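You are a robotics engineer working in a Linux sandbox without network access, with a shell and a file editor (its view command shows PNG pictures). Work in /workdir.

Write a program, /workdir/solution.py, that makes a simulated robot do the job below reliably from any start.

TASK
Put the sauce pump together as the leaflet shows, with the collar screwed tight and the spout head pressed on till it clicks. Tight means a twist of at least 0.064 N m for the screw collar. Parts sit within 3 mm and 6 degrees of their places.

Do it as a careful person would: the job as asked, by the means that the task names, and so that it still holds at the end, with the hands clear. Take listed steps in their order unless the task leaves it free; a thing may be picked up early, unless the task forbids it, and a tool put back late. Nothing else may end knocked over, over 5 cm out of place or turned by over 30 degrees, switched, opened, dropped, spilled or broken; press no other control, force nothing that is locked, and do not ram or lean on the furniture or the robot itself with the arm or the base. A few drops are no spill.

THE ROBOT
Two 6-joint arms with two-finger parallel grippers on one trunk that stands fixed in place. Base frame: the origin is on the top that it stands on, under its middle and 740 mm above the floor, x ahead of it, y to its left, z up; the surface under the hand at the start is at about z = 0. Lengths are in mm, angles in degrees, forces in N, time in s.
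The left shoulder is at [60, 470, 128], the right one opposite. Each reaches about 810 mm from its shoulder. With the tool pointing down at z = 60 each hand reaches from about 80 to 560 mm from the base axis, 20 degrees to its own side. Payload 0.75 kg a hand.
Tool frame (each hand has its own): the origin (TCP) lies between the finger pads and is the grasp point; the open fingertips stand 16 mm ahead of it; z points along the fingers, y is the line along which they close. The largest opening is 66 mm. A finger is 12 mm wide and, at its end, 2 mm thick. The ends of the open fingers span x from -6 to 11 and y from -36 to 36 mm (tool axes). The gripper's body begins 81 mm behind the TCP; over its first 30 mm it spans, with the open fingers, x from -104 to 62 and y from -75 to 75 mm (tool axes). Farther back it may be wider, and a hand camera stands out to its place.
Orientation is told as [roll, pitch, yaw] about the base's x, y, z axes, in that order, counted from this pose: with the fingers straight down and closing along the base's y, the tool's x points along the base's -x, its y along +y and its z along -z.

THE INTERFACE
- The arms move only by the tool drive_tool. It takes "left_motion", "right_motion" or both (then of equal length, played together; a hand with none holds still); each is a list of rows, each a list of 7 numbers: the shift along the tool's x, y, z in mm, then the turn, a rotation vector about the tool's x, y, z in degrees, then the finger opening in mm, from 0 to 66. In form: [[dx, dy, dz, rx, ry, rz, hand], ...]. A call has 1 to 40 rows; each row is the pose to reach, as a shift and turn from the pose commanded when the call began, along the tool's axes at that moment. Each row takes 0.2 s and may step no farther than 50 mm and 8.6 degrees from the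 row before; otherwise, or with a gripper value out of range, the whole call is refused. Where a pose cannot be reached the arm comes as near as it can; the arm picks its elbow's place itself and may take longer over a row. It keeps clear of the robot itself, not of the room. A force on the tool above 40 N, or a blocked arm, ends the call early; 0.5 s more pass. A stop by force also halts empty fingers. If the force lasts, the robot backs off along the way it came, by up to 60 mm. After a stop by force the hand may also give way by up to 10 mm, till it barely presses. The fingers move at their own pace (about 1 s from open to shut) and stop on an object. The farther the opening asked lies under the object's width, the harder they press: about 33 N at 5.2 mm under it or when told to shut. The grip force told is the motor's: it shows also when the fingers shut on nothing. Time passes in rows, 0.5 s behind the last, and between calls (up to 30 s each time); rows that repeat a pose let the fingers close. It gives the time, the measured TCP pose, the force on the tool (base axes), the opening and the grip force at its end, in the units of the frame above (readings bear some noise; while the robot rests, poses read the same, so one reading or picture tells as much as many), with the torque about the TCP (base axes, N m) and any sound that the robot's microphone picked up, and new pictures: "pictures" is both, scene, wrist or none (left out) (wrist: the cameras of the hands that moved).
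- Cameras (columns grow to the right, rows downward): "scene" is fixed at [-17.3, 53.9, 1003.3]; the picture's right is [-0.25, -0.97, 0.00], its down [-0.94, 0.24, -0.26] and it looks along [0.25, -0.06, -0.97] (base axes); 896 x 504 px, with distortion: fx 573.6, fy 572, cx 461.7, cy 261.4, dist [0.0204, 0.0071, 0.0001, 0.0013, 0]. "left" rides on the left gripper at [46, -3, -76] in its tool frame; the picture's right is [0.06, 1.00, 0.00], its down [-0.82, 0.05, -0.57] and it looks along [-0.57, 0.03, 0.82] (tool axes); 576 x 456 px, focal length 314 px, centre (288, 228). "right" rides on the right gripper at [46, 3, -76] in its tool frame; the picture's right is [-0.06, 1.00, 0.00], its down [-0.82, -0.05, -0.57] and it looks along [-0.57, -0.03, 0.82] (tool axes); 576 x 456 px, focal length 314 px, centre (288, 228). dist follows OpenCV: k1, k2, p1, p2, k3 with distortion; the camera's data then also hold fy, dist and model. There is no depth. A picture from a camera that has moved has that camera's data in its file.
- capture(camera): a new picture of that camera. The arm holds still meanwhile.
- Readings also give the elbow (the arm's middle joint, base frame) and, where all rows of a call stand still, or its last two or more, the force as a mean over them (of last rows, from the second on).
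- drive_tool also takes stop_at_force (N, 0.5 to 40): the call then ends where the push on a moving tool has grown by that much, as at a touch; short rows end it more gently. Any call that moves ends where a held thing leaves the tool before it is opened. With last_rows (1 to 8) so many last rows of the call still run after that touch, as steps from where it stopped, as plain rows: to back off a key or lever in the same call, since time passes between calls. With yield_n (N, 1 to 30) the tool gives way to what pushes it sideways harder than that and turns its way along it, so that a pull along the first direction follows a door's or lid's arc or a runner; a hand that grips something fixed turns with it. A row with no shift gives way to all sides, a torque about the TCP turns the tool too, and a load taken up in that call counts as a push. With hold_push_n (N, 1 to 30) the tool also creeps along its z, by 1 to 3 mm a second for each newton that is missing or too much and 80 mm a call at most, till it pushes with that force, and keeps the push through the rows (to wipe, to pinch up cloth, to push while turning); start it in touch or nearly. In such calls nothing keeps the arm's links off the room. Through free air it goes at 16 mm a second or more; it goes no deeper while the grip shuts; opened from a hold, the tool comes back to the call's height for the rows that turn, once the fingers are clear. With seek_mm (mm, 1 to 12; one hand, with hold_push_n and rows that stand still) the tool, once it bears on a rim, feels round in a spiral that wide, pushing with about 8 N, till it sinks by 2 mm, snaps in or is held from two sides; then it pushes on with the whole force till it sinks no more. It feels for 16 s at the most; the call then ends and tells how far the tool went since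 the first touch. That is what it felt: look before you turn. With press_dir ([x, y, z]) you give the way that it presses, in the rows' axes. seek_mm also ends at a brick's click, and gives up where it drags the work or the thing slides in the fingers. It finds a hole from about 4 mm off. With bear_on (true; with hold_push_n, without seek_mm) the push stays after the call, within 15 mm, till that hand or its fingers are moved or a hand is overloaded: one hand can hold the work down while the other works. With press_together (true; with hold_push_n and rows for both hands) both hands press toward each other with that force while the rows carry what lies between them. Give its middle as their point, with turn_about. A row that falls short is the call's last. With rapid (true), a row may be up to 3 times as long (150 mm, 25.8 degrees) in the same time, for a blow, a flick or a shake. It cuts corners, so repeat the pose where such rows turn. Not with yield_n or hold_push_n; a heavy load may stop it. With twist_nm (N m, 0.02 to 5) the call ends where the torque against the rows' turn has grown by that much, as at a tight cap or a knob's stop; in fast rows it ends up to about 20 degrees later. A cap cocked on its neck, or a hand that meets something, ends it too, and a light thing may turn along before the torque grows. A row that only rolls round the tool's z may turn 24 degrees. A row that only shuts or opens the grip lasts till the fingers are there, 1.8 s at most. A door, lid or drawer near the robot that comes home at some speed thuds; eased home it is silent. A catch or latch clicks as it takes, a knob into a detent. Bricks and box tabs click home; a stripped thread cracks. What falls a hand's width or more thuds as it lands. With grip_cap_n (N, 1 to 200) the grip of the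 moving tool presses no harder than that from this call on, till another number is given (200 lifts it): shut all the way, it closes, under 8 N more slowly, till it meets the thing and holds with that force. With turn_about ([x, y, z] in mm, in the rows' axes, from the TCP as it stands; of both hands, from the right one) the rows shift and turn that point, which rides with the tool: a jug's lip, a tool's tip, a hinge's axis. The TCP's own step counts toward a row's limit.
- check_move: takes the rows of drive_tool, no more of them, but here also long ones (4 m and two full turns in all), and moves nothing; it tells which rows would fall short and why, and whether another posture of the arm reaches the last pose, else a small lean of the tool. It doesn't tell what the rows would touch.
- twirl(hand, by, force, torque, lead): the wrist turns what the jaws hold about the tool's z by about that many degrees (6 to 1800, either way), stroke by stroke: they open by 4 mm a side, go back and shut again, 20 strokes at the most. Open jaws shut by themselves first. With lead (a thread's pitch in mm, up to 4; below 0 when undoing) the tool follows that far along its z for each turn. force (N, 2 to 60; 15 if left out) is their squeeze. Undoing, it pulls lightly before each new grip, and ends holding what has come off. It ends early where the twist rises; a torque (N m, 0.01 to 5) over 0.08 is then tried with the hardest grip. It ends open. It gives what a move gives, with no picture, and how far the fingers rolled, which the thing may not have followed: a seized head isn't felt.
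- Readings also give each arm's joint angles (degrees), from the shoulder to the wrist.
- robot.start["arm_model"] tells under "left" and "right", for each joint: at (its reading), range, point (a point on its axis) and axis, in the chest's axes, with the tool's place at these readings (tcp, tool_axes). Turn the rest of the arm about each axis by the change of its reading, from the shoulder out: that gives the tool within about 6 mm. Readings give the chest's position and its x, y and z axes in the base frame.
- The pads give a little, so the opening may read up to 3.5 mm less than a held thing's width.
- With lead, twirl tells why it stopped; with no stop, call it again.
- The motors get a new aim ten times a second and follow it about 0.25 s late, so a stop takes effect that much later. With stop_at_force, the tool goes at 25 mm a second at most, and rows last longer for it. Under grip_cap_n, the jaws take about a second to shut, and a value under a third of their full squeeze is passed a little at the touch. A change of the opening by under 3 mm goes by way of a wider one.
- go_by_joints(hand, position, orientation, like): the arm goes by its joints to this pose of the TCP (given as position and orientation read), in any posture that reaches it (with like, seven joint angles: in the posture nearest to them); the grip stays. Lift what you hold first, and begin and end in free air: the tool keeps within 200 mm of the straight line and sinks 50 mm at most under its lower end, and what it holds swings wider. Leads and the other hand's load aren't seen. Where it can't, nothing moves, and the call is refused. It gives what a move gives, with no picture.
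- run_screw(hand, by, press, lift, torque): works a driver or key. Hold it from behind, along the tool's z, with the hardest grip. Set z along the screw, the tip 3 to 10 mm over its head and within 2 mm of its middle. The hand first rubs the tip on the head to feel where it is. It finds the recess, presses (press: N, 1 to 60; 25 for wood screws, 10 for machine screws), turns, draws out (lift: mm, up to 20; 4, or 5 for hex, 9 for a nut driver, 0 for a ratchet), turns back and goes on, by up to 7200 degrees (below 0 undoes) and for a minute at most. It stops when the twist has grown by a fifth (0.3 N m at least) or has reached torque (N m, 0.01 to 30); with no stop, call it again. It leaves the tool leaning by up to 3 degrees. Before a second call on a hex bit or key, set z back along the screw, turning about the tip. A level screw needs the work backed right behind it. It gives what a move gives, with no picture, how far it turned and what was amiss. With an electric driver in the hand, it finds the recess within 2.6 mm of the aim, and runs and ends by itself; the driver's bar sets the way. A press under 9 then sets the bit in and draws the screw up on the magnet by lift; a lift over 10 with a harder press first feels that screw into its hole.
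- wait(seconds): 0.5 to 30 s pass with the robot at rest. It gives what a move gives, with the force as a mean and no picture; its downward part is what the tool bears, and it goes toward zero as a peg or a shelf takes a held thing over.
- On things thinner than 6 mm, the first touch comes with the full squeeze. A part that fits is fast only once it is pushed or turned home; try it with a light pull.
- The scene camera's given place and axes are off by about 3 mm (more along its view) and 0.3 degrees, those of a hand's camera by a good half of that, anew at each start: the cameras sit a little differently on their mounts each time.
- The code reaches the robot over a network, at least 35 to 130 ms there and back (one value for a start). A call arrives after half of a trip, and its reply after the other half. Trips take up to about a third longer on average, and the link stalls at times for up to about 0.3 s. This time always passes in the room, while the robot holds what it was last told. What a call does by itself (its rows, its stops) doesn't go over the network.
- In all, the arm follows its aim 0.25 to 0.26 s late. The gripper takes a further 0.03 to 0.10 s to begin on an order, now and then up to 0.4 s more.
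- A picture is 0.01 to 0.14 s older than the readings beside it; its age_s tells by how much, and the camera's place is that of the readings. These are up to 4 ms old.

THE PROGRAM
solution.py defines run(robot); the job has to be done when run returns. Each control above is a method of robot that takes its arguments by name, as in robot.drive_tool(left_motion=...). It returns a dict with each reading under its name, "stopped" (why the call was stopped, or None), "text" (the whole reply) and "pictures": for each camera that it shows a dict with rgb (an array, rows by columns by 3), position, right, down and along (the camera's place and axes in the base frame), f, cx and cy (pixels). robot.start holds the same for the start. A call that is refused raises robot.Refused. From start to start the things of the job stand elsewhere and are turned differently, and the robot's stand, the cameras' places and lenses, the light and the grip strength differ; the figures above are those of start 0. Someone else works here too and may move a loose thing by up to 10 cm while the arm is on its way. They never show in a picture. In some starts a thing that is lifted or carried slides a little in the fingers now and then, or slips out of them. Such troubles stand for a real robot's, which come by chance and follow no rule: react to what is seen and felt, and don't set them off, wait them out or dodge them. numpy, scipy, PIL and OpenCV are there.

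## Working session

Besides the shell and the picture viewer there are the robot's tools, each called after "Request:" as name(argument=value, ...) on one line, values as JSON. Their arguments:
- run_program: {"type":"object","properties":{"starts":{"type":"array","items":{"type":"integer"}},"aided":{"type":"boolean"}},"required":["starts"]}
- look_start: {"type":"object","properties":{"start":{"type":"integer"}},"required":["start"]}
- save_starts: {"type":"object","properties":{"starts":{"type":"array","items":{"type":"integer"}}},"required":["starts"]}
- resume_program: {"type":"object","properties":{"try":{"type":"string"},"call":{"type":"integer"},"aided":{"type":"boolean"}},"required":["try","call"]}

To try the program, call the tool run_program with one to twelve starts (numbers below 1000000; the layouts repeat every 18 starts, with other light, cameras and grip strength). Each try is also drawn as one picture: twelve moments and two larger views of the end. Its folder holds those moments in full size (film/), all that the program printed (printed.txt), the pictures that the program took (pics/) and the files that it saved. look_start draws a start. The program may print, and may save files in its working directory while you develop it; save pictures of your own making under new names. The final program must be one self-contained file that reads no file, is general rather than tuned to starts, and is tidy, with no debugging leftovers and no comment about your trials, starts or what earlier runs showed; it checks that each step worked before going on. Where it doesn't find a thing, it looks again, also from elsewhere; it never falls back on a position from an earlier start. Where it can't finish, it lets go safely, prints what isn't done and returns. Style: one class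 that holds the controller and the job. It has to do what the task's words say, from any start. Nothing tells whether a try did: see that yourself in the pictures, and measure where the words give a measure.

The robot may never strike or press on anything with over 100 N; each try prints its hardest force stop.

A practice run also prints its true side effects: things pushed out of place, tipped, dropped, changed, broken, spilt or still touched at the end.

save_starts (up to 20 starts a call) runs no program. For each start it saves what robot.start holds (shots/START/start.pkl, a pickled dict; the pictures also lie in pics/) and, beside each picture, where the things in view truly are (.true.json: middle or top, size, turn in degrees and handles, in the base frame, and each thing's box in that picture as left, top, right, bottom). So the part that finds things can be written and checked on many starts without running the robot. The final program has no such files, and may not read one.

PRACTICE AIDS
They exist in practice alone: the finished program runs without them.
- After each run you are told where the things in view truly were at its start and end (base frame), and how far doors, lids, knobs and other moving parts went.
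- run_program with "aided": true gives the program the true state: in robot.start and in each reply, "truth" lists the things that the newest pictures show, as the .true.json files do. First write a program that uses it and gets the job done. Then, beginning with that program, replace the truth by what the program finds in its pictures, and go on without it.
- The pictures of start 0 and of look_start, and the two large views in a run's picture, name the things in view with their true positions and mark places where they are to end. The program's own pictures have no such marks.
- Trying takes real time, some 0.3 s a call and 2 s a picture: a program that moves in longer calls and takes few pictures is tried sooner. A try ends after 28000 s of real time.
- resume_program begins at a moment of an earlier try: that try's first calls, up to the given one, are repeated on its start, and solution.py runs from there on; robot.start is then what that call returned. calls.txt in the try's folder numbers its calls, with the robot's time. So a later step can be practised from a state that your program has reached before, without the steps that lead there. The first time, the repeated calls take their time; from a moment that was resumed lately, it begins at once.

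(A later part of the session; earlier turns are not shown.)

```bash
cd /workdir; cat src/70_steps.py
```

```text
    # ------------------------------------------------------------ taking and setting down

    def measure(self, views, part, reach):
        """Measures a loose part in close pictures; it counts as lost if it isn't about where it was."""
        self.ground(part)
        before = part.pose
        if reach > 10 and part.name in SWIVELS and abs(before[2, 2]) > .99:
            poses = turned(before, SWIVELS[part.name])
            search_from(poses, views, part, self.solids(), grid(0, 0, 0, (reach, 2), (reach, 2), 0))
            self.refine(views, [part], spread_of(part), grid(0, 0, (3, 1), (2, 1), (2, 1), 0))
        else:
            self.refine(views, [part], spread_of(part), grid(0, 0, 0, (reach, 1), (reach, 1), 0))
        if part.match < .27:
            part.pose, part.lost = before, True
            raise RuntimeError(f"the {part.name} wasn't where it had been")
        moved = step_between(before, part.pose)
        if length(moved[3:]) > 12 or length(moved[:3]) > 12:
            raise RuntimeError(f"the {part.name} had been moved")

    def sight(self, hand, part, reach):
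        self.measure([self.look(hand)], part, reach)

    def check_grip(self, part):
        if abs(self.gap(part.hand) + 1 - part.width) > 4:
            raise RuntimeError(f"the {part.name} wasn't held")

    def check_hold(self, part, view):
        """Notices whether the part has left the fingers, slid in them or swung between them."""
        self.check_grip(part)
        if part.name == "ball":
            return
        before, down, best = part.pose, -view.tools[part.hand][2, :3], Record(match=-1.0)
        for slides, swings in (((0,), (0,)), (range(-4, 17), (0,)), (range(13), range(-30, 31, 2))):
            poses = [frame(PINCH, rot(Y * swing)) @ frame(-PINCH) @ before for swing in swings]
            steps = [[0, 0, 0, *(slide * down + aside * X)] for slide in slides for aside in np.arange(-2, 2.5, .5)]
            search_from(poses, [view], part, self.solids(), np.array(steps))
            self.refine([view], [part], HELD)
            if part.match > best.match + .08:
                best = Record(match=part.match, pose=part.pose)
            if best.match > (.4 if len(slides) > 1 else .55):
                break
        part.match, part.pose = best.match, best.pose
        if part.name == "spring":
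            if length((part.pose - before)[:3, 3]) > 6:
                raise RuntimeError("the spring slid in the fingers")
            part.pose = before  # its coils look too much alike to tell a small slide from a shift

    def face_flats(self, part, plan):
        """Turns the grasp onto two of the spring's flats, between which it can't swing; trial grips find them."""
        waves, gaps = [], []
        for turn in (-12, 12, 0):
            self.move(plan.hand, part.pose @ upright(0 * Z, turn) @ plan.grasp, pace=8)
            self.grip(plan.hand, 0)
            phase = np.radians(SPRING_FLATS * heading(self.tool(plan.hand)[:3, 1]))
            waves.append([np.cos(phase), np.sin(phase), 1])
            gaps.append(self.gap(plan.hand))
            self.grip(plan.hand, plan.width + plan.spare)
        narrowest = heading(-np.linalg.pinv(waves) @ gaps) / SPRING_FLATS
        turn = wrap(narrowest - heading((part.pose @ plan.grasp)[:3, 1]), 360 / SPRING_FLATS)
        plan.grasp = upright(0 * Z, turn) @ plan.grasp
        self.move(plan.hand, part.pose @ plan.grasp, pace=8)

    def pinch(self, part, plan):
        """Closes the fingers on a part, after looks at it on the way there."""
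        hand = self.fitter = plan.hand
        self.park(OTHER[hand])
        self.opening[hand] = min(OPEN, plan.width + plan.spare)
        self.failed_grasps.append(part.pose @ plan.grasp)
        self.go_over(hand, backed(part.pose @ plan.grasp, 45))
        self.sight(hand, part, 25)
        self.settle(hand, backed(part.pose @ plan.grasp, 22), 1.5)
        self.sight(hand, part, 6)
        self.settle(hand, backed(part.pose @ plan.grasp, 22), .8)
        self.move(hand, part.pose @ plan.grasp, pace=8)
        if part.name == "spring" and tilt_of(part.pose) < 5:
            self.face_flats(part, plan)
        self.sight(hand, part, 2)
        self.grip(hand, 0)
        if abs(self.gap(hand) + 1 - plan.width) > 4:
            self.grip(hand, plan.width + plan.spare)
            part.lost = True
            raise RuntimeError(f"the fingers missed the {part.name}")
        part.stood = part.pose
        self.take_hold(part, hand, plan)

    def take_hold(self, part, hand, plan):
        """Counts a part as held; the closing jaws have centred and squared it."""
        part.pose, part.hand, part.width = inverse(self.tool(hand)) @ self.world_pose(part), hand, plan.width
        pinch = carry(part.pose @ plan.grasp, PINCH)
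        squared = rot(np.degrees(np.cross(part.pose[:3, 2], -Y * part.pose[1, 2])))
        if part.name == "lid":
            squared = rot(Z * -wrap(yaw_of(part.pose), 90)) @ squared
        part.pose = frame(pinch * [1, 0, 1], squared) @ frame(-pinch) @ part.pose

    def take(self, part, plan):
        self.pinch(part, plan)
        here = self.tool(plan.hand)
        self.move(plan.hand, shifted(here, 12 * Z), shifted(here, 30 * Z), pace=8)
        self.check_hold(part, self.look(plan.hand))
        self.failed_grasps.pop()

    def holding_at(self, part, goal, height):
        return shifted(goal, Z * height) @ inverse(part.pose)

    def height_over(self, part, goal):
        return self.world_pose(part)[2, 3] - goal[2, 3]

    def ease_down(self, part, goal, height, end, rims=()):
        """Lowers a held part, steering as it goes, till it touches something; gives the height that it got to."""
        hand, forces, lowest = part.hand, [], end - 16 * (part.name not in DROPPED or not rims)
        while height > lowest:
            at_rim = any(-6 < height - rim < 8 for rim in rims)
            height = max(lowest, height - (1.1 if at_rim else 2.6))
            self.steer(hand, [self.reach(hand, self.holding_at(part, goal, height))] * 2)
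            forces.append(self.reply[hand + "_ft_force"][2])
            if forces[-1] > np.clip(np.percentile(forces, 60), 2.5, 4.5) + (3 if at_rim else 4.5):
                break
        return self.height_over(part, goal)

    def release(self, part, spare=14.0):
        """Stops pressing, opens the fingers and draws them back."""
        hand, here = part.hand, self.tool(part.hand)
        self.goal[hand] = self.joints[hand]
        self.grip(hand, 0)
        part.pose, part.hand = self.world_pose(part), None
        self.grip(hand, part.width + spare)
        self.draw_back(hand, here)

    def draw_back(self, hand, pose):
        poses = [backed(pose, back) for back in (10, 20, 30, 40)]
        self.move(hand, *(one for one in poses if self.joints_to(hand, one) is not None), pace=8)

    def set_down(self, part, goal):
        hand = part.hand
        self.park(OTHER[hand])
        self.go_over(hand, self.holding_at(part, goal, 26))
        self.settle(hand, self.holding_at(part, goal, 16), 1.5)
        self.check_hold(part, self.look(hand))
        if self.ease_down(part, goal, 16, 0) > 10:
            raise RuntimeError(f"something was in the {part.name}'s way")
        self.release(part)
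        part.pose = frame([*part.pose[:2, 3], goal[2, 3]], goal[:3, :3])
        self.sight(hand, part, 8)

    def seat(self, name, turn):
        """Where a part's foot belongs; the turn counts from the jar's."""
        fit = FITS[name]
        base = self.things[fit.base].pose
        mouth = carry(base, Z * (fit.seat + fit.rims[0]))
        if name == "collar":
            mouth = .3 * mouth + .7 * top_of(self.things["barrel"])
        yaw = yaw_of(base if name == "barrel" else self.things["jar"].pose)
        return upright([*mouth[:2], base[2, 3] + fit.seat], yaw + turn)

    def plan_fit(self, part):
        fit = FITS[part.name]
        goals = [(shifted(self.seat(part.name, turn), Z * fit.release), 0) for turn in fit.turns]
        return self.plan(part, goals, fit.lean, fit.rims[0] - fit.release + 12)

    def sight_square(self, barrel):
        """Measures how the square under the barrel's flange is turned."""
        views = self.views_of(carry(barrel.pose, 75 * Z), (-50, 50), -25, 200)
        self.measure(views, barrel, 25)
        square, poses = body_of("square", barrel.pose), turned(barrel.pose, np.arange(-45, 45, 1.5))
        search_from(poses, views, square, (), grid(0, 0, 0, (.5, .5), (.5, .5), 0))
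        barrel.pose = upright(barrel.pose[:3, 3], yaw_of(square.pose))

    def hand_over(self, part, plan):
        """Shows a held part to the other hand, which looks at it and takes it."""
        giver, taker, views = part.hand, OTHER[part.hand], []
        self.go_over(giver, plan.meeting @ inverse(part.pose))
        self.check_hold(part, self.look(giver))
        self.opening[taker] = min(OPEN, plan.width + 20)
        self.go_over(taker, backed(self.world_pose(part) @ plan.grasp, 70))
        for back, reach in ((70, 12), (30, 3)):
            self.settle(taker, backed(self.world_pose(part) @ plan.grasp, back), 1.5)
            views.append(self.look(taker))
            self.refine(views, [part], (3, 3, 3, 5, 5, 5), grid(0, 0, 0, *[(reach, 1.5)] * 3))
        if part.match > .27:
            self.settle(taker, backed(self.world_pose(part) @ plan.grasp, 22), .8)
            self.move(taker, self.world_pose(part) @ plan.grasp, pace=8)
            self.grip(taker, 0)
        taken = abs(self.gap(taker) + 1 - plan.width) < 4
        if taken:
            self.take_hold(part, taker, plan)
        free = OTHER[part.hand]
        self.grip(free, self.gap(free) + 14)
        self.draw_back(free, self.tool(free))
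        self.park(free)
        if not taken:
            raise RuntimeError(f"the {part.name} wasn't handed over")

    def turn_over(self, part):
        """Stands up a part that can only be taken by its foot or from the side, by way of the other hand."""
        plan = self.plan(part, [(part.pose, 0)], 180, 0)
        if plan:
            self.take(part, plan)
            self.failed_grasps.append(part.stood @ plan.grasp)
            meeting = self.plan_meeting(part)
            if meeting is None:
                raise RuntimeError(f"no way was found to hand the {part.name} over")
            self.hand_over(part, meeting)
            self.put_aside(part)

    def standing_places(self, part):
        """Poses to stand a part in from which it can be fitted, each with a cost."""
        goals = []
        for spot, cost in self.free_spots(part):
            for yaws in ((0, 180), (60, 240), (120, 300)) if part.name == "head" else (ANY_TURN,):
                onward = self.plan_fit(Record(name=part.name, pose=upright(spot, yaws[0])))
                goals += [(upright(spot, yaw), cost + onward.cost) for yaw in yaws if onward]
        return goals

    def lying_places(self, part, standing):
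        """Poses to lay a fallen part in from which it can be stood up, each with a cost."""
        goals, roll = [], heading(part.pose[2, :2] * [-1, 1])
        axis = np.outer(np.linspace(*extremes(part.shape, frame()), 6), Z)
        for spot, cost in self.free_spots(part):
            for pose in (shifted(one, spot) for one in resting(part.name, TUMBLES[part.name][0][0], roll, ANY_TURN)):
                if self.roominess(part, carry(pose, axis) * [1, 1, 0]).min() > 0:
                    onward = self.plan(Record(name=part.name, pose=pose), standing, 60, 0)
                    goals += [(pose, cost + onward.cost)] if onward else []
        return goals

    def shift_part(self, part, plan):
        self.take(part, plan)
        self.set_down(part, plan.goal)

    def stand_better(self, part, worth):
        """Stands a part where it is easier to fit, if that costs less than it is worth."""
        goals = self.standing_places(part)
        plan = self.plan(part, goals, 60, 0)
        if plan is None and tilt_of(part.pose) > 45:
            if part.name in ("head", "collar"):
                return self.turn_over(part)
            laying = self.plan(part, self.lying_places(part, goals), 120, 0)
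            if laying:
                self.shift_part(part, laying)
                plan = self.plan(part, goals, 60, 0)
        if plan and plan.cost < worth:
            self.shift_part(part, plan)

    def fetch(self, part):
        """Takes a part so that it can be fitted, after standing it in a better place if need be."""
        plan = self.plan_fit(part)
        if part.name != "lid" and (plan is None or plan.cost > 6):
            self.stand_better(part, plan.cost - 3 if plan else np.inf)
        if part.name == "barrel" and tilt_of(part.pose) < 5:
            self.sight_square(part)
        plan = self.plan_fit(part)
        if plan is None:
            part.lost = True
            raise RuntimeError(f"no way was found to take the {part.name}")
        self.take(part, plan)

    def put_aside(self, part):
        """Stands a held part on a free spot; the lid, and a part that can't be stood up, go back to where they lay."""
        spots = self.free_spots(part) if part.name != "lid" else ()
        options = [(cost + self.strain(part.hand, pose) + 12 / max(.01, self.room([pose], part.width + 14)), goal)
                   for spot, cost in spots for goal in turned(frame(spot), ANY_TURN)
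                   for pose in [self.holding_at(part, goal, 5)]]
        self.set_down(part, min(options + [(200, part.stood)], key=lambda option: option[0])[1])

    # ------------------------------------------------------------ fitting

    def sight_pump(self, views):
        """Measures what has been built so far; once the lid is on, the jar and the parts go where that is seen."""
        cover = self.things[self.built[:2][-1]]
        before = cover.pose
        self.refine(views, [cover], (.3, .3, 2, 3, 3, 1), grid(0, 0, (4, 2), (8, 1), (8, 1), 0))
        if cover.seen < 20 or cover.match < .35:
            cover.pose, self.things["jar"].lost = before, cover.seen >= 20
        if self.things["jar"].lost:
            raise RuntimeError("the jar wasn't where it had been")
        for name in set(self.built) - {cover.name}:
            self.things[name].pose = cover.pose @ inverse(before) @ self.things[name].pose
        tops = [self.things[name] for name in ("barrel", "plunger") if name in self.built]
        for part in tops:
            part.pose = upright([*top_of(part)[:2], self.seat(part.name, 0)[2, 3]], yaw_of(part.pose))
        if tops:
            self.refine(views, tops, (.4, .4, .1, 1.2, 1.2, .15))

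    def easiest_turn(self, part):
        """The turn at which a held part is best fitted."""
        fit, costs = FITS[part.name], {}
        for turn in fit.turns:
            poses = [self.holding_at(part, self.seat(part.name, turn), up) for up in (fit.rims[0] + 12, fit.release)]
            costs[turn] = (3 * self.strain(part.hand, poses[0]) + self.strain(part.hand, poses[1])
                           + 12 / max(.01, self.room(poses, part.width + 14, self.built)))
        if min(costs.values()) > 100 or tilt_of(part.pose @ frame(axes=DOWN)) > fit.lean + 12:
            raise RuntimeError(f"the {part.name} couldn't be fitted as it was held")
        return min(costs, key=costs.get)

    def look_past(self, part, views):
        """Adds a picture to the views, and measures the held part and what it goes on."""
        views.append(self.look(part.hand))
        self.check_hold(part, views[-1])
        self.sight_pump(views)

    def line_up(self, part, turn):
        """Holds the part over its place, after a look past it at what it goes on."""
        hand, entry, views = part.hand, FITS[part.name].rims[0], []
        for height, aside in ((48, 140) if part.name == "lid" else (22, -26), (14, 0)):
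            pose = self.holding_at(part, self.seat(part.name, turn), entry + height)
            ways = [shifted(pose, unit(pose[:3, 0] * [1, 1, 0]) * aside * share) for share in (1, .7, .4, 0)]
            pose = next((one for one in ways if self.strain(hand, one) < np.inf), None)
            if pose is not None:
                if not views:
                    self.go_over(hand, pose)
                self.settle(hand, pose, 1.5)
                self.look_past(part, views)

    def wiggle(self, part, goal, height):
        """Turns a part to and fro on the rim that it has landed on, and eases it on down if it then sinks in."""
        hand = part.hand
        joints = self.reach(hand, self.holding_at(part, goal, height - 4))
        lead = self.leading(hand, [joints])[0] - joints
        for pose in turned(goal, WIGGLES[part.name]):
            self.goal[hand] = self.reach(hand, self.holding_at(part, pose, height - 4))
            self.drive(hand, [self.goal[hand] + lead] * 2)
            if self.height_over(part, goal) < height - 2:
                return self.ease_down(part, pose, height - 4, FITS[part.name].release)
        return height

    def insert(self, part, turn):
        """Lowers a held part into its place; where it lands on a rim, it is lifted and tried a little aside."""
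        hand, fit = part.hand, FITS[part.name]
        height, self.heard = fit.rims[0] + 7, ""
        for hop in HOPS:
            goal = shifted(self.seat(part.name, turn), rot(Z * yaw_of(self.tool(hand))) @ hop)
            if height > fit.rims[0]:
                self.settle(hand, self.holding_at(part, goal, height), .5)
            height = self.ease_down(part, goal, height, fit.release, fit.rims)
            if part.name in WIGGLES and abs(height - fit.rims[-1]) < 3.5:
                height = self.wiggle(part, goal, height)
            if height < fit.release + 3.5:
                self.check_grip(part)
                return goal
            self.move(hand, self.holding_at(part, goal, height + 9), pace=5)
            self.look_past(part, [])
            height = max(self.height_over(part, goal), min(fit.rims, key=lambda rim: abs(rim - height)) + 7)
        raise RuntimeError(f"the {part.name} didn't go into its place")

    def press_home(self, head, goal):
        """Presses the head straight down, harder step by step, till it is heard to snap on."""
        hand = head.hand
        for force in range(4, 33, 4):
            if "snap" in self.heard or self.reply[hand + "_ft_force"][2] > 30:
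                return
            height = self.height_over(head, goal)
            self.goal[hand], joints = (self.reach(hand, self.holding_at(head, goal, height + up)) for up in (2, 0))
            pose, lines, points = chain(hand, joints)
            push = -force * GIVE * joint_twists(lines, points, pose[:3, 3])[5]
            self.drive(hand, self.leading(hand, [joints] * 3) + push)

    def put_in(self, part):
        """Brings a part to its place and lets it go there; one that is still in the hand is first taken anew."""
        if part.hand:
            self.put_aside(part)
        self.fetch(part)
        turn = self.easiest_turn(part)
        self.line_up(part, turn)
        goal = self.insert(part, turn)
        if part.name == "head":
            self.press_home(part, goal)
        self.release(part, 10 if part.name in DROPPED else 14)

    def roll(self, hand, pose, angle):
        """Rolls the wrist's last joint to an angle, clockwise from above, with the rest of the arm as for the pose."""
        end = np.r_[self.reach(hand, pose)[:5], -SIDE[hand] * angle]
        path = np.linspace(self.goal[hand], end, int(abs(end - self.goal[hand])[5] / 7) + 2)
        self.steer(hand, [*path[1:], end, end])

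    def stroke(self, hand, collar, axes, way, squeeze):
        """Grips the collar lightly and turns it by a wrist's reach; tells whether the twist rose on the way."""
        lowest, twists = self.seat("collar", 0)[2, 3], [0.0]
        self.grip(hand, OPEN)
        self.roll(hand, frame(collar.pose[:3, 3] + TURNING_HEIGHT * Z, axes), -150 * way)
        self.grip(hand, 0, squeeze)
        for angle in range(-130, 151, 20):
            collar.pose[2, 3] = np.clip(collar.pose[2, 3] - way * THREAD_PITCH * 20 / 360, lowest, lowest + 7)
            self.roll(hand, frame(collar.pose[:3, 3] + TURNING_HEIGHT * Z, axes), angle * way)
            twists.append(self.reply[hand + "_moment"][2])
            if way > 0 and (twists[-1] > TIGHT_TWIST or np.mean(twists[-2:]) > TIGHT_MEAN_TWIST):
                return True
        return False

    def screw_on(self, collar, cocked=False):
        """Screws the collar down till the wrist feels the twist rise; a cocked one is undone first."""
        hand, self.tight = self.fitter, False
        axes = pointing(heading(collar.pose[:3, 3] - SHOULDER[hand]))
        above = frame(collar.pose[:3, 3] + 55 * Z, axes)
        self.grip(hand, OPEN)
        if length(self.tool(hand)[:3, 3] - above[:3, 3]) > 20:
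            self.go_over(hand, above)
        self.settle(hand, above, 1.5)
        self.sight(hand, collar, 4)
        self.settle(hand, frame(collar.pose[:3, 3] + 42 * Z, axes), .6)
        self.move(hand, frame(collar.pose[:3, 3] + TURNING_HEIGHT * Z, axes), pace=8)
        for _ in range(2 * cocked):
            self.stroke(hand, collar, axes, -1, 20)
        self.tight = any(self.stroke(hand, collar, axes, 1, squeeze) for squeeze in (8, 8, 8, 12, 16))
        self.grip(hand, OPEN)
        self.move(hand, shifted(self.tool(hand), 25 * Z), shifted(self.tool(hand), 62 * Z), pace=12)
        if not self.tight:
            raise RuntimeError("the collar didn't get tight")

    def press_again(self, head):
        """Takes hold of the head where it sits on the stem, turns it toward the label and presses it home."""
        plan = self.plan_fit(head)
        if plan is None:
            raise RuntimeError("no way was found to take the head")
        self.pinch(head, plan)
        goal = self.seat("head", FITS["head"].turns[0])
        self.move(plan.hand, self.holding_at(head, goal, self.height_over(head, goal)), pace=8)
        self.press_home(head, goal)
        self.release(head)
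```

```bash
cd /workdir; cat src/80_work.py src/90_run.py
```

```text
    # ------------------------------------------------------------ checking

    def peek(self, hand):
        """A picture straight down the barrel."""
        eye = carry(self.things["barrel"].pose, 227 * Z)
        poses = [frame(eye, pointing(yaw, pitch)) @ frame(-MOUNT[hand][:3, 3])
                 for yaw in range(0, 360, 20) for pitch in (5, 15)]
        pose = sorted(poses, key=lambda pose: self.strain(hand, pose))[self.setbacks % 3 * 2]
        self.view_at(hand, pose)
        self.settle(hand, pose, 1.5)
        view = self.look(hand)
        self.sight_pump([view])
        return view

    def find_in_mouth(self, part, views):
        """Looks for the spring standing or leaning in the barrel's mouth."""
        poses = [frame(carry(self.things["barrel"].pose, 104 * Z), rot(Z * turn) @ rot(Y * tilt)) @ frame(-8 * Z)
                 for tilt in (2, 14, 28) for turn in range(0, 360, 30)]
        search_from(poses, views, part, self.solids(), grid(0, 0, 0, (6, 1), (6, 1), (9, 1.5)))
        self.refine(views, [part], (6, 6, 1, 3, 3, 3))
        part.lost = part.match < LEAST_MATCH

    def is_seated(self, part):
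        """Looks whether a part is in its place.  If it isn't, it is known where it sits instead, or lost."""
        name, fit, hand = part.name, FITS[part.name], self.fitter
        if name in DROPPED:
            part.lost = True
            if shows_inside(self.peek(hand), self.things["barrel"].pose, name):
                part.pose, part.lost = self.seat(name, 0), False
                return True
            if name == "spring":
                self.find_in_mouth(part, self.views_of(carry(self.seat(name, 0), 85 * Z), (-45, 45), -10, 190, hand))
            return False
        top = carry(self.seat(name, 0), Z * extremes(part.shape, frame())[1])
        views = self.views_of(top, (-45, 45), -10, 190, hand)
        if name != "lid":
            self.sight_pump(views)
        seat = min((self.seat(name, turn) for turn in fit.turns),
                   key=lambda pose: abs(wrap(yaw_of(pose) - yaw_of(part.pose))))
        poses, part.lost = turned(shifted(seat, Z * (fit.rims[0] // 2)), SWIVELS.get(name, (0,))), False
        search_from(poses, views, part, self.solids(), grid(0, 0, 0, (3, 1.5), (3, 1.5), (fit.rims[0] / 2 + 6, 1)))
        self.refine(views, [part], (3, 3, 5, 3, 3, 3))
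        if part.match < LEAST_MATCH:
            part.pose, part.lost = seat, True
            return False
        off = step_between(seat, part.pose)
        if abs(off[5]) > 2.5 or tilt_of(part.pose) > 4 or name != "lid" and max(length(off[3:5]), abs(off[2]) - 1) > 3:
            return False
        part.pose = shifted(part.pose, -off[5] * Z)
        return True

    def on_pump(self, part):
        """Whether a part was last let go or seen over its place."""
        return not part.hand and length((part.pose - self.seat(part.name, 0))[:2, 3]) < 14

    # ------------------------------------------------------------ the job

    def fit(self, name):
        """Gets one part into its place from wherever it is now."""
        if self.things["jar"].lost:
            self.find_pump_again()
        seated = self.on_pump(self.things[name]) and self.is_seated(self.things[name])
        if self.things[name].lost and not self.find_again(name):
            raise RuntimeError(f"the {name} wasn't found")
        part = self.things[name]
        if name == "collar" and self.on_pump(part) and self.height_over(part, self.seat(name, 0)) < 12:
            self.screw_on(part, cocked=self.tight and not seated)
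        elif name == "head" and self.on_pump(part) and self.height_over(part, self.seat(name, 0)) < 8:
            self.press_again(part)
        elif not seated:
            self.put_in(part)
            if name == "collar":
                self.screw_on(part)
        if not self.is_seated(part):
            raise RuntimeError(f"the {name} didn't sit in its place")
        self.built.append(name)

    def get_clear(self):
        """After a setback: finds out whether a part is still held, and lifts the hands off whatever they touch."""
        for hand in SIDE:
            part = self.held(hand)
            if part:
                for _ in range(2):
                    self.grip(hand, 0)
                if self.gap(hand) < 3:
                    part.pose, part.hand, part.lost = self.world_pose(part), None, True
                    self.grip(hand, part.width + 8)
                else:
                    part.width = self.gap(hand) + 1
            elif not self.opening[hand]:
                self.grip(hand, self.gap(hand) + 14)
            here = self.tool(hand)
            if length(here[:3, 3] - PARK[hand][:3, 3]) > 50:
                self.move(hand, *self.climb(hand, here, here[2, 3] + 30)[1:2], pace=10)
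                self.reset_aim(hand)

    def keep_trying(self, step, *arguments):
        """Begins a step anew after each setback, a few times at most; tells whether it got done."""
        for _ in range(ATTEMPTS):
            try:
                if self.upset:
                    self.get_clear()
                self.upset = False
                step(*arguments)
                return True
            except (RuntimeError, ValueError, self.robot.Refused) as setback:
                self.setbacks, self.upset = self.setbacks + 1, True
                print(f"Setback: {setback}.")
        return False

    def let_go(self):
        for hand in SIDE:
            if self.held(hand):
                self.put_aside(self.held(hand))
            self.park(hand)

    def work(self):
        done = self.keep_trying(self.get_to_know_table) and all(self.keep_trying(self.fit, name) for name in FITS)
        self.keep_trying(self.let_go)
        if done:
            print("The pump is put together.")
        else:
            print("Not fitted:", ", ".join(name for name in FITS if name not in self.built))


def run(robot):
    PumpJob(robot).work()
```

```bash
cd /workdir; sed -n 278,445p src/50_job.py
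```

```text
    def leading(self, hand, path):
        """The commands that make the joints follow this path against their friction."""
        commands = []
        for joints in path:
            change = (joints - self.goal[hand]) / .06
            self.way[hand] = (self.way[hand] + change * (abs(change) > .15)).clip(-1, 1)
            self.goal[hand] = joints
            commands.append(joints + SAG + self.trim[hand] + FRICTION * self.way[hand])
        return commands

    def line_to(self, hand, start, end, pace):
        """Joint angles along a straight line of the tool, at most pace mm apart."""
        first, last = chain(hand, start)[0][:3, 3], chain(hand, end)[0][:3, 3]
        count = int(max(length(last - first) / pace, length(end - start) / min(6.0, pace / 2))) + 1
        path = []
        for share in np.arange(1, count) / count:
            between = start + share * (end - start)
            straight = joints_for(hand, frame(first + share * (last - first), chain(hand, between)[0][:3, :3]))
            path.append(straight if within_limits(straight) and abs(straight - between).max() < 40 else between)
        return path + [end]

    def move(self, hand, *poses, pace=32.0):
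        """Takes the tool along straight lines through these poses."""
        path = [self.goal[hand]]
        for pose in poses:
            path += self.line_to(hand, path[-1], self.reach(hand, pose), pace)
        self.drive(hand, self.leading(hand, path[1:] + path[-1:]))

    def settle(self, hand, pose, tolerance=.5):
        """Brings the tool exactly to a pose in free air; each try comes from a little above and aside."""
        end = self.reach(hand, pose)
        for gain in (.9, .6, .6, .6, .6):
            path = self.line_to(hand, self.goal[hand], end + RUN_UP, 25)
            commands = self.leading(hand, path + [end + RUN_UP * share for share in (1, .7, .4, .15, 0, 0)])
            self.way[hand][[0, 3, 5]] = 0
            self.drive(hand, commands + self.leading(hand, [end]))
            miss = step_between(self.tool(hand), pose)
            miss = max(length(miss[3:5]), abs(miss[5]) / 2, length(miss[:3]))
            if miss < tolerance:
                return
            self.trim[hand] = (self.trim[hand] + gain * (end - self.joints[hand])).clip(-1.5, 1.5)
        if miss > 4:
            self.reset_aim(hand)
            raise RuntimeError("the hand didn't get to its pose")

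    def steer(self, hand, path):
        """Follows a path of joint angles, and corrects the commands to come by a part of the miss."""
        self.drive(hand, self.leading(hand, path))
        self.trim[hand] = (self.trim[hand] + .3 * (self.goal[hand] - self.joints[hand])).clip(-1.5, 1.5)

    def grip(self, hand, opening, squeeze=200):
        self.opening[hand] = float(min(opening, OPEN))
        self.drive(hand, self.leading(hand, [self.goal[hand]]), grip_cap_n=squeeze)

    def ceiling(self, start, end):
        """The height above which nothing stands between two places, even if a loose part was moved meanwhile."""
        way = np.linspace(start[:2], end[:2], 20)
        return max([105.0 * ("barrel" not in self.built), 40.0]
                   + [extremes(body.shape, body.pose)[1] for body in self.things.values() if not body.hand
                      and (body.name not in self.built or length(way - body.pose[:2, 3]).min() < 190)])

    def climb(self, hand, pose, height):
        """Poses from this one up to a height: straight up where the arm can, else aside or with less lean."""
        poses = [pose]
        while poses[-1][2, 3] < height - 3:
            up = shifted(poses[-1], Z * min(30.0, height - poses[-1][2, 3]))
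            outward = (up[:3, 3] - SHOULDER[hand]) * [1, 1, 0]
            aside, righting = unit(outward) * np.sign(350 - length(outward)), np.cross(up[:3, 2], -Z)
            ways = (nudged(up, np.r_[righting * turn, aside * by]) for by in range(0, 160, 6) for turn in (0, 8, 16))
            poses.append(next((one for one in ways if self.joints_to(hand, one) is not None), up))
        clear = shifted(poses[-1], X * (150 - poses[-1][0, 3]))
        return poses + [clear] * bool(length(poses[-1][:2, 3]) < 150 and self.joints_to(hand, clear) is not None)

    def go_over(self, hand, pose):
        """Goes up till hand and load clear everything, across, and down to the pose."""
        here, load = chain(hand, self.goal[hand])[0], self.held(hand)
        here = arm_error(hand, self.goal[hand], self.errors[hand])[0] @ here
        hanging = max(one[2, 3] - min(hand_bottom(one), extremes(load.shape, one @ load.pose)[0] if load else np.inf)
                      for one in (here, pose))
        height = self.ceiling(here[:3, 3], pose[:3, 3]) + 20 + hanging
        self.move(hand, *self.climb(hand, here, height)[1:], *self.climb(hand, pose, height)[::-1])
        miss = step_between(self.tool(hand), pose)
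        if length(miss[:3]) > 5 or length(miss[3:]) > 16:
            self.reset_aim(hand)
            raise RuntimeError("the arm fell short")

    def park(self, hand):
        if length(self.tool(hand)[:3, 3] - PARK[hand][:3, 3]) > 50:
            self.go_over(hand, PARK[hand])

    # ------------------------------------------------------------ planning

    def floor_at(self, places, without=()):
        """The height of what a part would stand on at these places."""
        heights = 0.0 * places[..., 2]
        for name, (half_size, top) in FLOORS.items():
            body = self.things.get(name)
            if body and name not in without and not body.hand and not body.lost:
                inside = (abs(carry(inverse(body.pose), places)[..., :2]) < half_size).all(-1)
                heights = np.maximum(heights, inside * (top + body.pose[2, 3] * (name == "lid")))
        return heights

    def room(self, poses, gap, without=()):
        """The least room that the hand has in these poses."""
        centres, margins = map(np.array, zip(*(hand_room(pose, gap) for pose in poses)))
        rooms = [20 * ((centres[..., 2] - margins).min() - self.floor_at(poses[0][:3, 3], without))]
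        for body in (*self.things.values(), *self.fixtures.values()):
            if body.name not in without and not body.hand and not body.lost:
                gaps = clearance(body.shape, carry(inverse(body.pose), centres)) - margins
                rooms.append(gaps.min() * (2 if body.shape is TRAY else 1))
        return min(rooms)

    def strain(self, hand, pose):
        """A cost for how awkward a pose is for the arm; infinite where it can't take it."""
        joints = joints_for(hand, pose)
        if joints is None or not (45 < joints[2] < 115 and 25 < joints[4] < 105 and abs(joints[3]) < 80):
            joints = self.joints_to(hand, pose)
        if not within_limits(joints) or joints[2] < 30 or joints[4] < 14 or abs(joints[5]) > 160:
            return np.inf
        return (max(0.0, 50 - joints[2]) / 14) ** 2 + (joints[5] / 110) ** 4 + (joints[3] / 50) ** 2

    def grasps(self, part, most_lean):
        """Ways to take a part with the jaws about level: the tool's pose in the part's frame, the width, a cost."""
        for grasp, width, cost in pinches(part.name, most_lean):
            taking = part.pose @ grasp
            if abs(taking[2, 1]) < .45 and taking[2, 2] < -.45:
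                failures = sum(length(step_between(taking, other)) < 25 for other in self.failed_grasps)
                yield grasp, width, cost + 10 * abs(taking[2, 1]) + 5 * failures

    def plan(self, part, goals, most_lean, headroom):
        """The easiest hand, grasp and goal with which to take a part to one of the goals, or None."""
        best, options = Record(cost=100.0, hand=None), []
        for grasp, width, cost in self.grasps(part, most_lean):
            for hand in SIDE:
                taking = part.pose @ grasp
                strain = sum(self.strain(hand, one) for one in (taking, backed(taking, 45), shifted(taking, 30 * Z)))
                options.append((cost + strain / 2, hand, grasp, width))
        for cost, hand, grasp, width in sorted(options, key=lambda option: option[0]):
            if cost >= best.cost:
                break
            way = [backed(part.pose @ grasp, back) for back in (0, 20, 45)]
            way += [shifted(way[-1], Z * up) for up in (30, 60, 100)]
            spare, room = max(((spare, self.room(way, min(OPEN, width + spare), [part.name])) for spare in (22, 14, 8)),
                              key=lambda one: min(one[1], 8) + one[0] / 5)
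            if room < .5:
                continue
            cost += (22 - spare) / 5 + 12 / (room + .5)
            for goal, extra in goals:
                if cost + extra < best.cost and length(goal[:2, 3] - SHOULDER[hand][:2]) < 680:
                    way = [goal @ grasp, shifted(goal @ grasp, Z * headroom), backed(goal @ grasp, 45)]
                    total = cost + extra + self.strain(hand, way[1]) * (3 if headroom else 1)
                    if total < best.cost and self.strain(hand, way[0]) + self.strain(hand, way[2]) < np.inf:
                        total += 12 / max(.01, self.room(way, width + 14, [part.name, *self.built * (headroom > 0)]))
                        if total < best.cost:
                            best = Record(cost=total, hand=hand, grasp=grasp, goal=goal, width=width, spare=spare)
        return best if best.hand else None

    def plan_meeting(self, part):
        """Where a held part is best shown to the other hand, and the grasp with which that takes it; or None."""
        giver, taker, best, options = part.hand, OTHER[part.hand], Record(cost=100.0, grasp=None), []
        for x, z, turn, tilt, roll in np.mgrid[220:381:80, 180:361:60, -60:21:20, 45:91:15, 0:360:20].reshape(5, -1).T:
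            meeting = frame([x, 0, z], rot(Z * SIDE[taker] * (90 - turn)) @ rot(Y * tilt) @ rot(Z * roll))
            giving = meeting @ inverse(part.pose)
            options.append((z / 60 + self.strain(giver, giving) + self.strain(giver, backed(giving, 50)), meeting))
        grasps = list(pinches(part.name, 45))
        for cost, meeting in sorted(options, key=lambda option: option[0])[:600]:
            giving = meeting @ inverse(part.pose)
```

```bash
cd /workdir; cat src/30_shapes.py; cat dev/off.py; ls; ls runs 2>/dev/null | tail -30
```

```text
# ---------------------------------------------------------------- shapes
# An edge is a row of eleven numbers: a point, the edge's direction, the change of colour that is expected
# from its left to its right (zero for any change), its weight and a zero.  Outlines run counter-clockwise.
# A row that ends in a colour instead marks a point that shows that colour.

ANY, FROM_BRIGHT = np.zeros(3), np.full(3, -0.58)
FROM_DARK, FROM_GREEN, FROM_RED = -FROM_BRIGHT, np.array([1.4, -1.4, 0]), np.array([-.7, 1.1, .3])
RED, GREEN, GREY, PLAIN = 8, 9, 10, 11


def edges(points, directions, tone=ANY, weight=1.0):
    rows = np.zeros((len(points), 11))
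    rows[:, :3], rows[:, 3:6], rows[:, 6:9], rows[:, 9] = points, directions, tone, weight
    return rows


def line(start, end, tone=ANY, weight=1.0, step=2.5):
    span = np.subtract(end, start)
    count = max(2, round(length(span) / step))
    return edges(start + np.outer(np.arange(count) + .5, span / count), unit(span), tone, weight)


def ring(radius, z, tone=ANY, weight=1.0):
    angles = np.linspace(0, 2 * np.pi, int(14 + 1.8 * radius), endpoint=False)
    outward = np.c_[np.cos(angles), np.sin(angles), 0 * angles]
    return edges(radius * outward + z * Z, np.cross(Z, outward), tone, weight)


def oblong(long, wide, z, corner=0.0, tone=ANY, weight=1.0, step=2.5):
    """The straight stretches of a level rectangle whose corners are rounded or cut."""
    sides = []
    for turn, (out, along) in zip((0, 90, 180, 270), ((long, wide), (wide, long)) * 2):
        ends = np.array([[out / 2, corner - along / 2, z], [out / 2, along / 2 - corner, z]]) @ rot(Z * turn).T
        sides.append(line(*ends, tone, weight, step))
    return np.vstack(sides)


def posts(side, low, high, tone=ANY, weight=1.0):
    return np.vstack([line([x, y, low], [x, y, high], tone, weight)
                      for x in (-side / 2, side / 2) for y in (-side / 2, side / 2)])


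def tinted(colour, weight, *lines):
    rows = np.vstack(lines)
    rows[:, 9:] = weight, colour
    return rows


def rod(radius, start, end, tone=ANY, weight=1.0):
    """A solid cylinder; a number for an end is a height on the z axis."""
    start, end = (Z * end if np.isscalar(end) else np.array(end, float) for end in (start, end))
    return Record(radius=radius, start=start, span=length(end - start), axis=unit(end - start), tone=tone,
                  weight=weight)


def block(long, wide, low, high):
    return np.array([[-long / 2, -wide / 2, low], [long / 2, wide / 2, high]])


def shape(*lines, rods=(), blocks=(), ball=0.0):
    return Record(edges=np.vstack([np.empty((0, 11)), *lines]), rods=rods, blocks=blocks, ball=ball)


def outline(form, eye):
    """The edges of a shape, the limbs of its round parts and the horizon that a ball mirrors, as seen from eye."""
    rows = [form.edges.copy()]
    rows[0][(form.edges[:, 2] > eye[2]) & (form.edges[:, 5] == 0), 3:6] *= -1
    for part in form.rods:
        toward = eye - part.start
        toward = toward - part.axis * (toward @ part.axis)
        if part.weight and length(toward) > 1.3 * part.radius:
            cosine, toward = part.radius / length(toward), unit(toward)
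            for side in (1, -1):
                out = toward * cosine + side * np.cross(part.axis, toward) * np.sqrt(1 - cosine ** 2)
                ends = part.start + part.radius * out + np.outer([.5, part.span - .5], part.axis)
                rows.append(line(*ends[::side], part.tone, part.weight))
    if form.ball:
        toward = eye - form.ball * Z
        sine = form.ball / length(toward)
        first = unit(np.cross(toward, [.1, .2, 1.0]))
        axes = np.array([first, np.cross(unit(toward), first), unit(toward)])
        limb = ring(form.ball * np.sqrt(1 - sine ** 2), form.ball * sine)
        rows.append(edges(limb[:, :3] @ axes + form.ball * Z, limb[:, 3:6] @ axes, weight=.7))
        level = ring(1.0, 0.0)
        rows.append(edges(form.ball * (unit(unit(toward) + level[:, :3]) + Z), level[:, 3:6]))
    return np.vstack(rows)


def hidden(form, points, eye, slack=0.25):
    """Which of the points the shape's solid parts hide from eye."""
    ray, result = eye - points + 1e-9, np.zeros(len(points), bool)
    for low, high in form.blocks:
        first, second = (low + slack - points) / ray, (high - slack - points) / ray
        result |= np.minimum(first, second).max(1).clip(0) < np.maximum(first, second).min(1).clip(None, 1)
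    for part in form.rods:
        height, climb = (points - part.start) @ part.axis, ray @ part.axis + 1e-9
        first, second = (slack - height) / climb, (part.span - slack - height) / climb
        enter, leave = np.minimum(first, second).clip(0), np.maximum(first, second).clip(None, 1)
        aside, drift = points - part.start - np.outer(height, part.axis), ray - np.outer(climb, part.axis)
        nearest = np.clip(-(aside * drift).sum(1) / ((drift * drift).sum(1) + 1e-9), enter, leave)
        result |= (enter < leave) & (length(aside + drift * nearest[:, None]) < part.radius - slack)
    return result


def clearance(form, points):
    """How far each of the points lies from the shape's solid parts."""
    gaps = [length(np.maximum(low - points, points - high).clip(0)) for low, high in form.blocks]
    for part in form.rods:
        height = (points - part.start) @ part.axis
        aside = length(points - part.start - height[..., None] * part.axis) - part.radius
        gaps.append(np.hypot(aside.clip(0), np.maximum(-height, height - part.span).clip(0)))
    if form.ball:
        gaps.append(length(points - form.ball * Z) - form.ball)
    return np.min(gaps, 0)


def walls(long, wide, height, thick):
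    return ([block(thick, wide, 0, height) + X * side * (long - thick) / 2 for side in (1, -1)]
            + [block(long, thick, 0, height) + Y * side * (wide - thick) / 2 for side in (1, -1)])


TRAY = shape(oblong(170.3, 260.4, 9.5, 15, FROM_GREEN, step=6), oblong(170.3, 260.4, 0, 15, FROM_GREEN, .3, 6),
             tinted(GREEN, 2, oblong(150, 240, 5, step=25), oblong(70, 160, 5, step=25)),
             blocks=walls(170, 260, 9.5, 5),
             rods=[rod(11, [44 * side, 73 * side, 0], [44 * side, 73 * side, 14], weight=0) for side in (1, -1)])
SHAPES = {
    "lid tray": TRAY,
    "parts tray": TRAY,
    "leaflet": shape(oblong(297, 420, 2, step=8), tinted(GREY, 1, oblong(285, 408, 2, step=16)),
                     blocks=[block(297, 420, 0, 2)]),
    "stand": shape(blocks=[np.array([[-300, -32, 0], [32, 32, 600]])],
                   rods=[rod(50, 0, 70),
                         *(rod(radius, place * [1, 1, 0], place * [1, 1, 0] + height * Z)
                           for place in SHOULDER.values() for radius, height in ((102, 22), (58, 175)))]),
    "jar": shape(oblong(189.4, 109.2, 85.3, 14, FROM_BRIGHT, step=5), oblong(186.2, 106, 85.3, 12, FROM_DARK, step=5),
                 tinted(GREY, 1, oblong(150, 70, 85, step=15)), blocks=[block(188, 108, 0, 84)]),
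    "label": shape(tinted(RED, 1, *(line([x, -55, 34], [x, -55, 57]) for x in range(-42, 43, 7)))),
    "lid": shape(oblong(196.8, 116.6, 11.8, 2, step=6), oblong(49.7, 49.7, 29.6, 1),
                 oblong(37.6, 37.6, 29.6, 1, weight=.4), oblong(49.7, 49.7, 11.8, 1, FROM_DARK),
                 posts(49.7, 11.8, 29.6), tinted(GREY, 2, oblong(175, 95, 12, step=15)),
                 blocks=[block(180, 100, 0, 9.8), block(196, 116, 9.8, 11.8), block(49.7, 49.7, 11.8, 29.6)]),
    "barrel": shape(ring(14.45, 102.3, FROM_DARK), ring(24.05, 86.4), ring(24, 83.6, weight=.5),
                    ring(15.8, 0, weight=.5),
                    rods=[rod(16, 0, 83.6), rod(24, 83.6, 86.4), rod(15.7, 86.4, 102.3, weight=.4)]),
    "square": shape(oblong(35, 35, 68.5, 2.3, step=1.5),
                    *(line([x, y, 68.5], [x, y, 83], step=1.5) for one in (-17.5, 17.5) for other in (-15.2, 15.2)
                      for x, y in ((one, other), (other, one))),
                    rods=[rod(24, 83.6, 86.4, weight=0), rod(16, 0, 68.5, weight=0)],
                    blocks=[block(35, 30.4, 68.5, 84), block(30.4, 35, 68.5, 84)]),
    "ball": shape(tinted(GREY, .8, ring(1.5, 13)), tinted(PLAIN, .3, ring(15, 6)), ball=8.0),
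    "spring": shape(ring(12.1, 35.2), ring(9.85, 35, FROM_DARK, .4), ring(12.1, 1.2, weight=1.5),
                    tinted(GREY, .5, ring(5, 34.5)), rods=[rod(12.3, 0, 35, weight=.5)]),
    "plunger": shape(ring(12.85, 13.8), ring(12.35, 0, weight=.5), ring(4.8, 86.4),
                     tinted(GREY, 1, line(4 * Z, 82 * Z)),
                     rods=[rod(12.7, 0, 13.8), rod(5.95, 13.8, 84.5)]),
    "collar": shape(ring(21.3, 16.5, FROM_DARK), ring(21.3, 1, FROM_DARK), ring(7.5, 16.5), ring(16.5, 1),
                    tinted(GREY, 1, ring(14, 9)),
                    rods=[rod(21.3, 1, 16.5, FROM_DARK)]),
    "head": shape(ring(14.1, 34, weight=.3), ring(17, 30.3, FROM_RED), ring(16.85, 18.3, FROM_RED),
                  ring(12.65, .5, FROM_RED), ring(6.3, .5, FROM_DARK),
                  tinted(RED, 2, ring(11, 24), ring(7, 9), line([17, 0, 23.5], [60, 0, 23.5])),
                  rods=[rod(16.85, 18.3, 30.3, FROM_RED), rod(12.65, .5, 18.3, FROM_RED), rod(14, 29, 33, weight=0),
                        rod(3.9, [17, 0, 23.5], [60.5, 0, 23.5], FROM_RED),
                        rod(3.9, [62.7, 0, 21.5], [68, 0, 11], FROM_RED)]),
}


# views from the pictures of a run without a log
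exec(open('/workdir/dev/fl.py').read())
np.set_printoptions(precision=1,suppress=True,linewidth=200)
def cam_of(p): return frame(p['position'],Rotation.from_matrix(np.array([p[k] for k in ('right','down','along')]).T).as_matrix())
class Off:
    def __init__(s,run):
        s.D='/workdir/runs/'+run; s.start=pickle.load(open(f'/workdir/shots/{run.split("start")[1]}/start.pkl','rb'))
        s.job=PumpJob(Record(start=s.start)); s.mount={h:inverse(s.job.read[h])@cam_of(s.start['pictures'][h]) for h in SIDE}
        s.files={int(os.path.basename(f)[:3]):f for f in sorted(glob.glob(s.D+'/pics/*.png')) if not os.path.basename(f).startswith('000')}
    def view(s,n,gap=66.):
        f=s.files[n]; c=f[:-4].split('_')[-1]; p=json.load(open(f[:-4]+'.json')); p['rgb']=cv2.imread(f)[:,:,::-1].copy()
        rd,q=dict(s.job.read),dict(s.job.joints)
        if c!='scene': rd[c]=cam_of(p)@inverse(s.mount[c]); q[c]=joints_for(c,rd[c])
        v=make_view(c,p,rd,q,gap); set_camera(v,s.job.errors); return v
    def cal(s):
        ck=s.D+'/off.pkl'; job=s.job
        if os.path.exists(ck):
            job.errors,job.things,job.fixtures=pickle.load(open(ck,'rb'))
            for b in (*job.things.values(),*job.fixtures.values()): b.shape=SHAPES[b.name]
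            return job
        sc=[n for n,f in s.files.items() if 'scene' in f][0]
        V=[s.view(sc)]+[s.view(n) for n in s.files if n<sc]
        job.survey=lambda *a: V; job.views_of=lambda *a,**k: []; job.find_again=lambda n: False
        try: job.get_to_know_table()
        except RuntimeError as e: print(e)
        pickle.dump((job.errors,job.things,job.fixtures),open(ck,'wb')); return job
def say(b,job=None):
    w=job.world_pose(b) if job else b.pose
    return f"{b.name} {w[:3,3]} yaw{yaw_of(w):.1f} tilt{tilt_of(w):.1f} {w[:2,2]*57.3} m{b.match:.2f} s{b.seen:.0f}"
dev
old
pics
runs
shots
solution.py
src
start0
view
030_start3
030_start4
030_start5
030_start7
030_start8
030_start9
031_start0
031_start12
031_start14
031_start16
031_start17
031_start2
031_start28
031_start31
031_start4
031_start5
031_start7
031_start9
032_start100
032_start101
032_start102
032_start103
032_start104
032_start105
032_start106
032_start107
032_start108
032_start109
032_start110
032_start111
```

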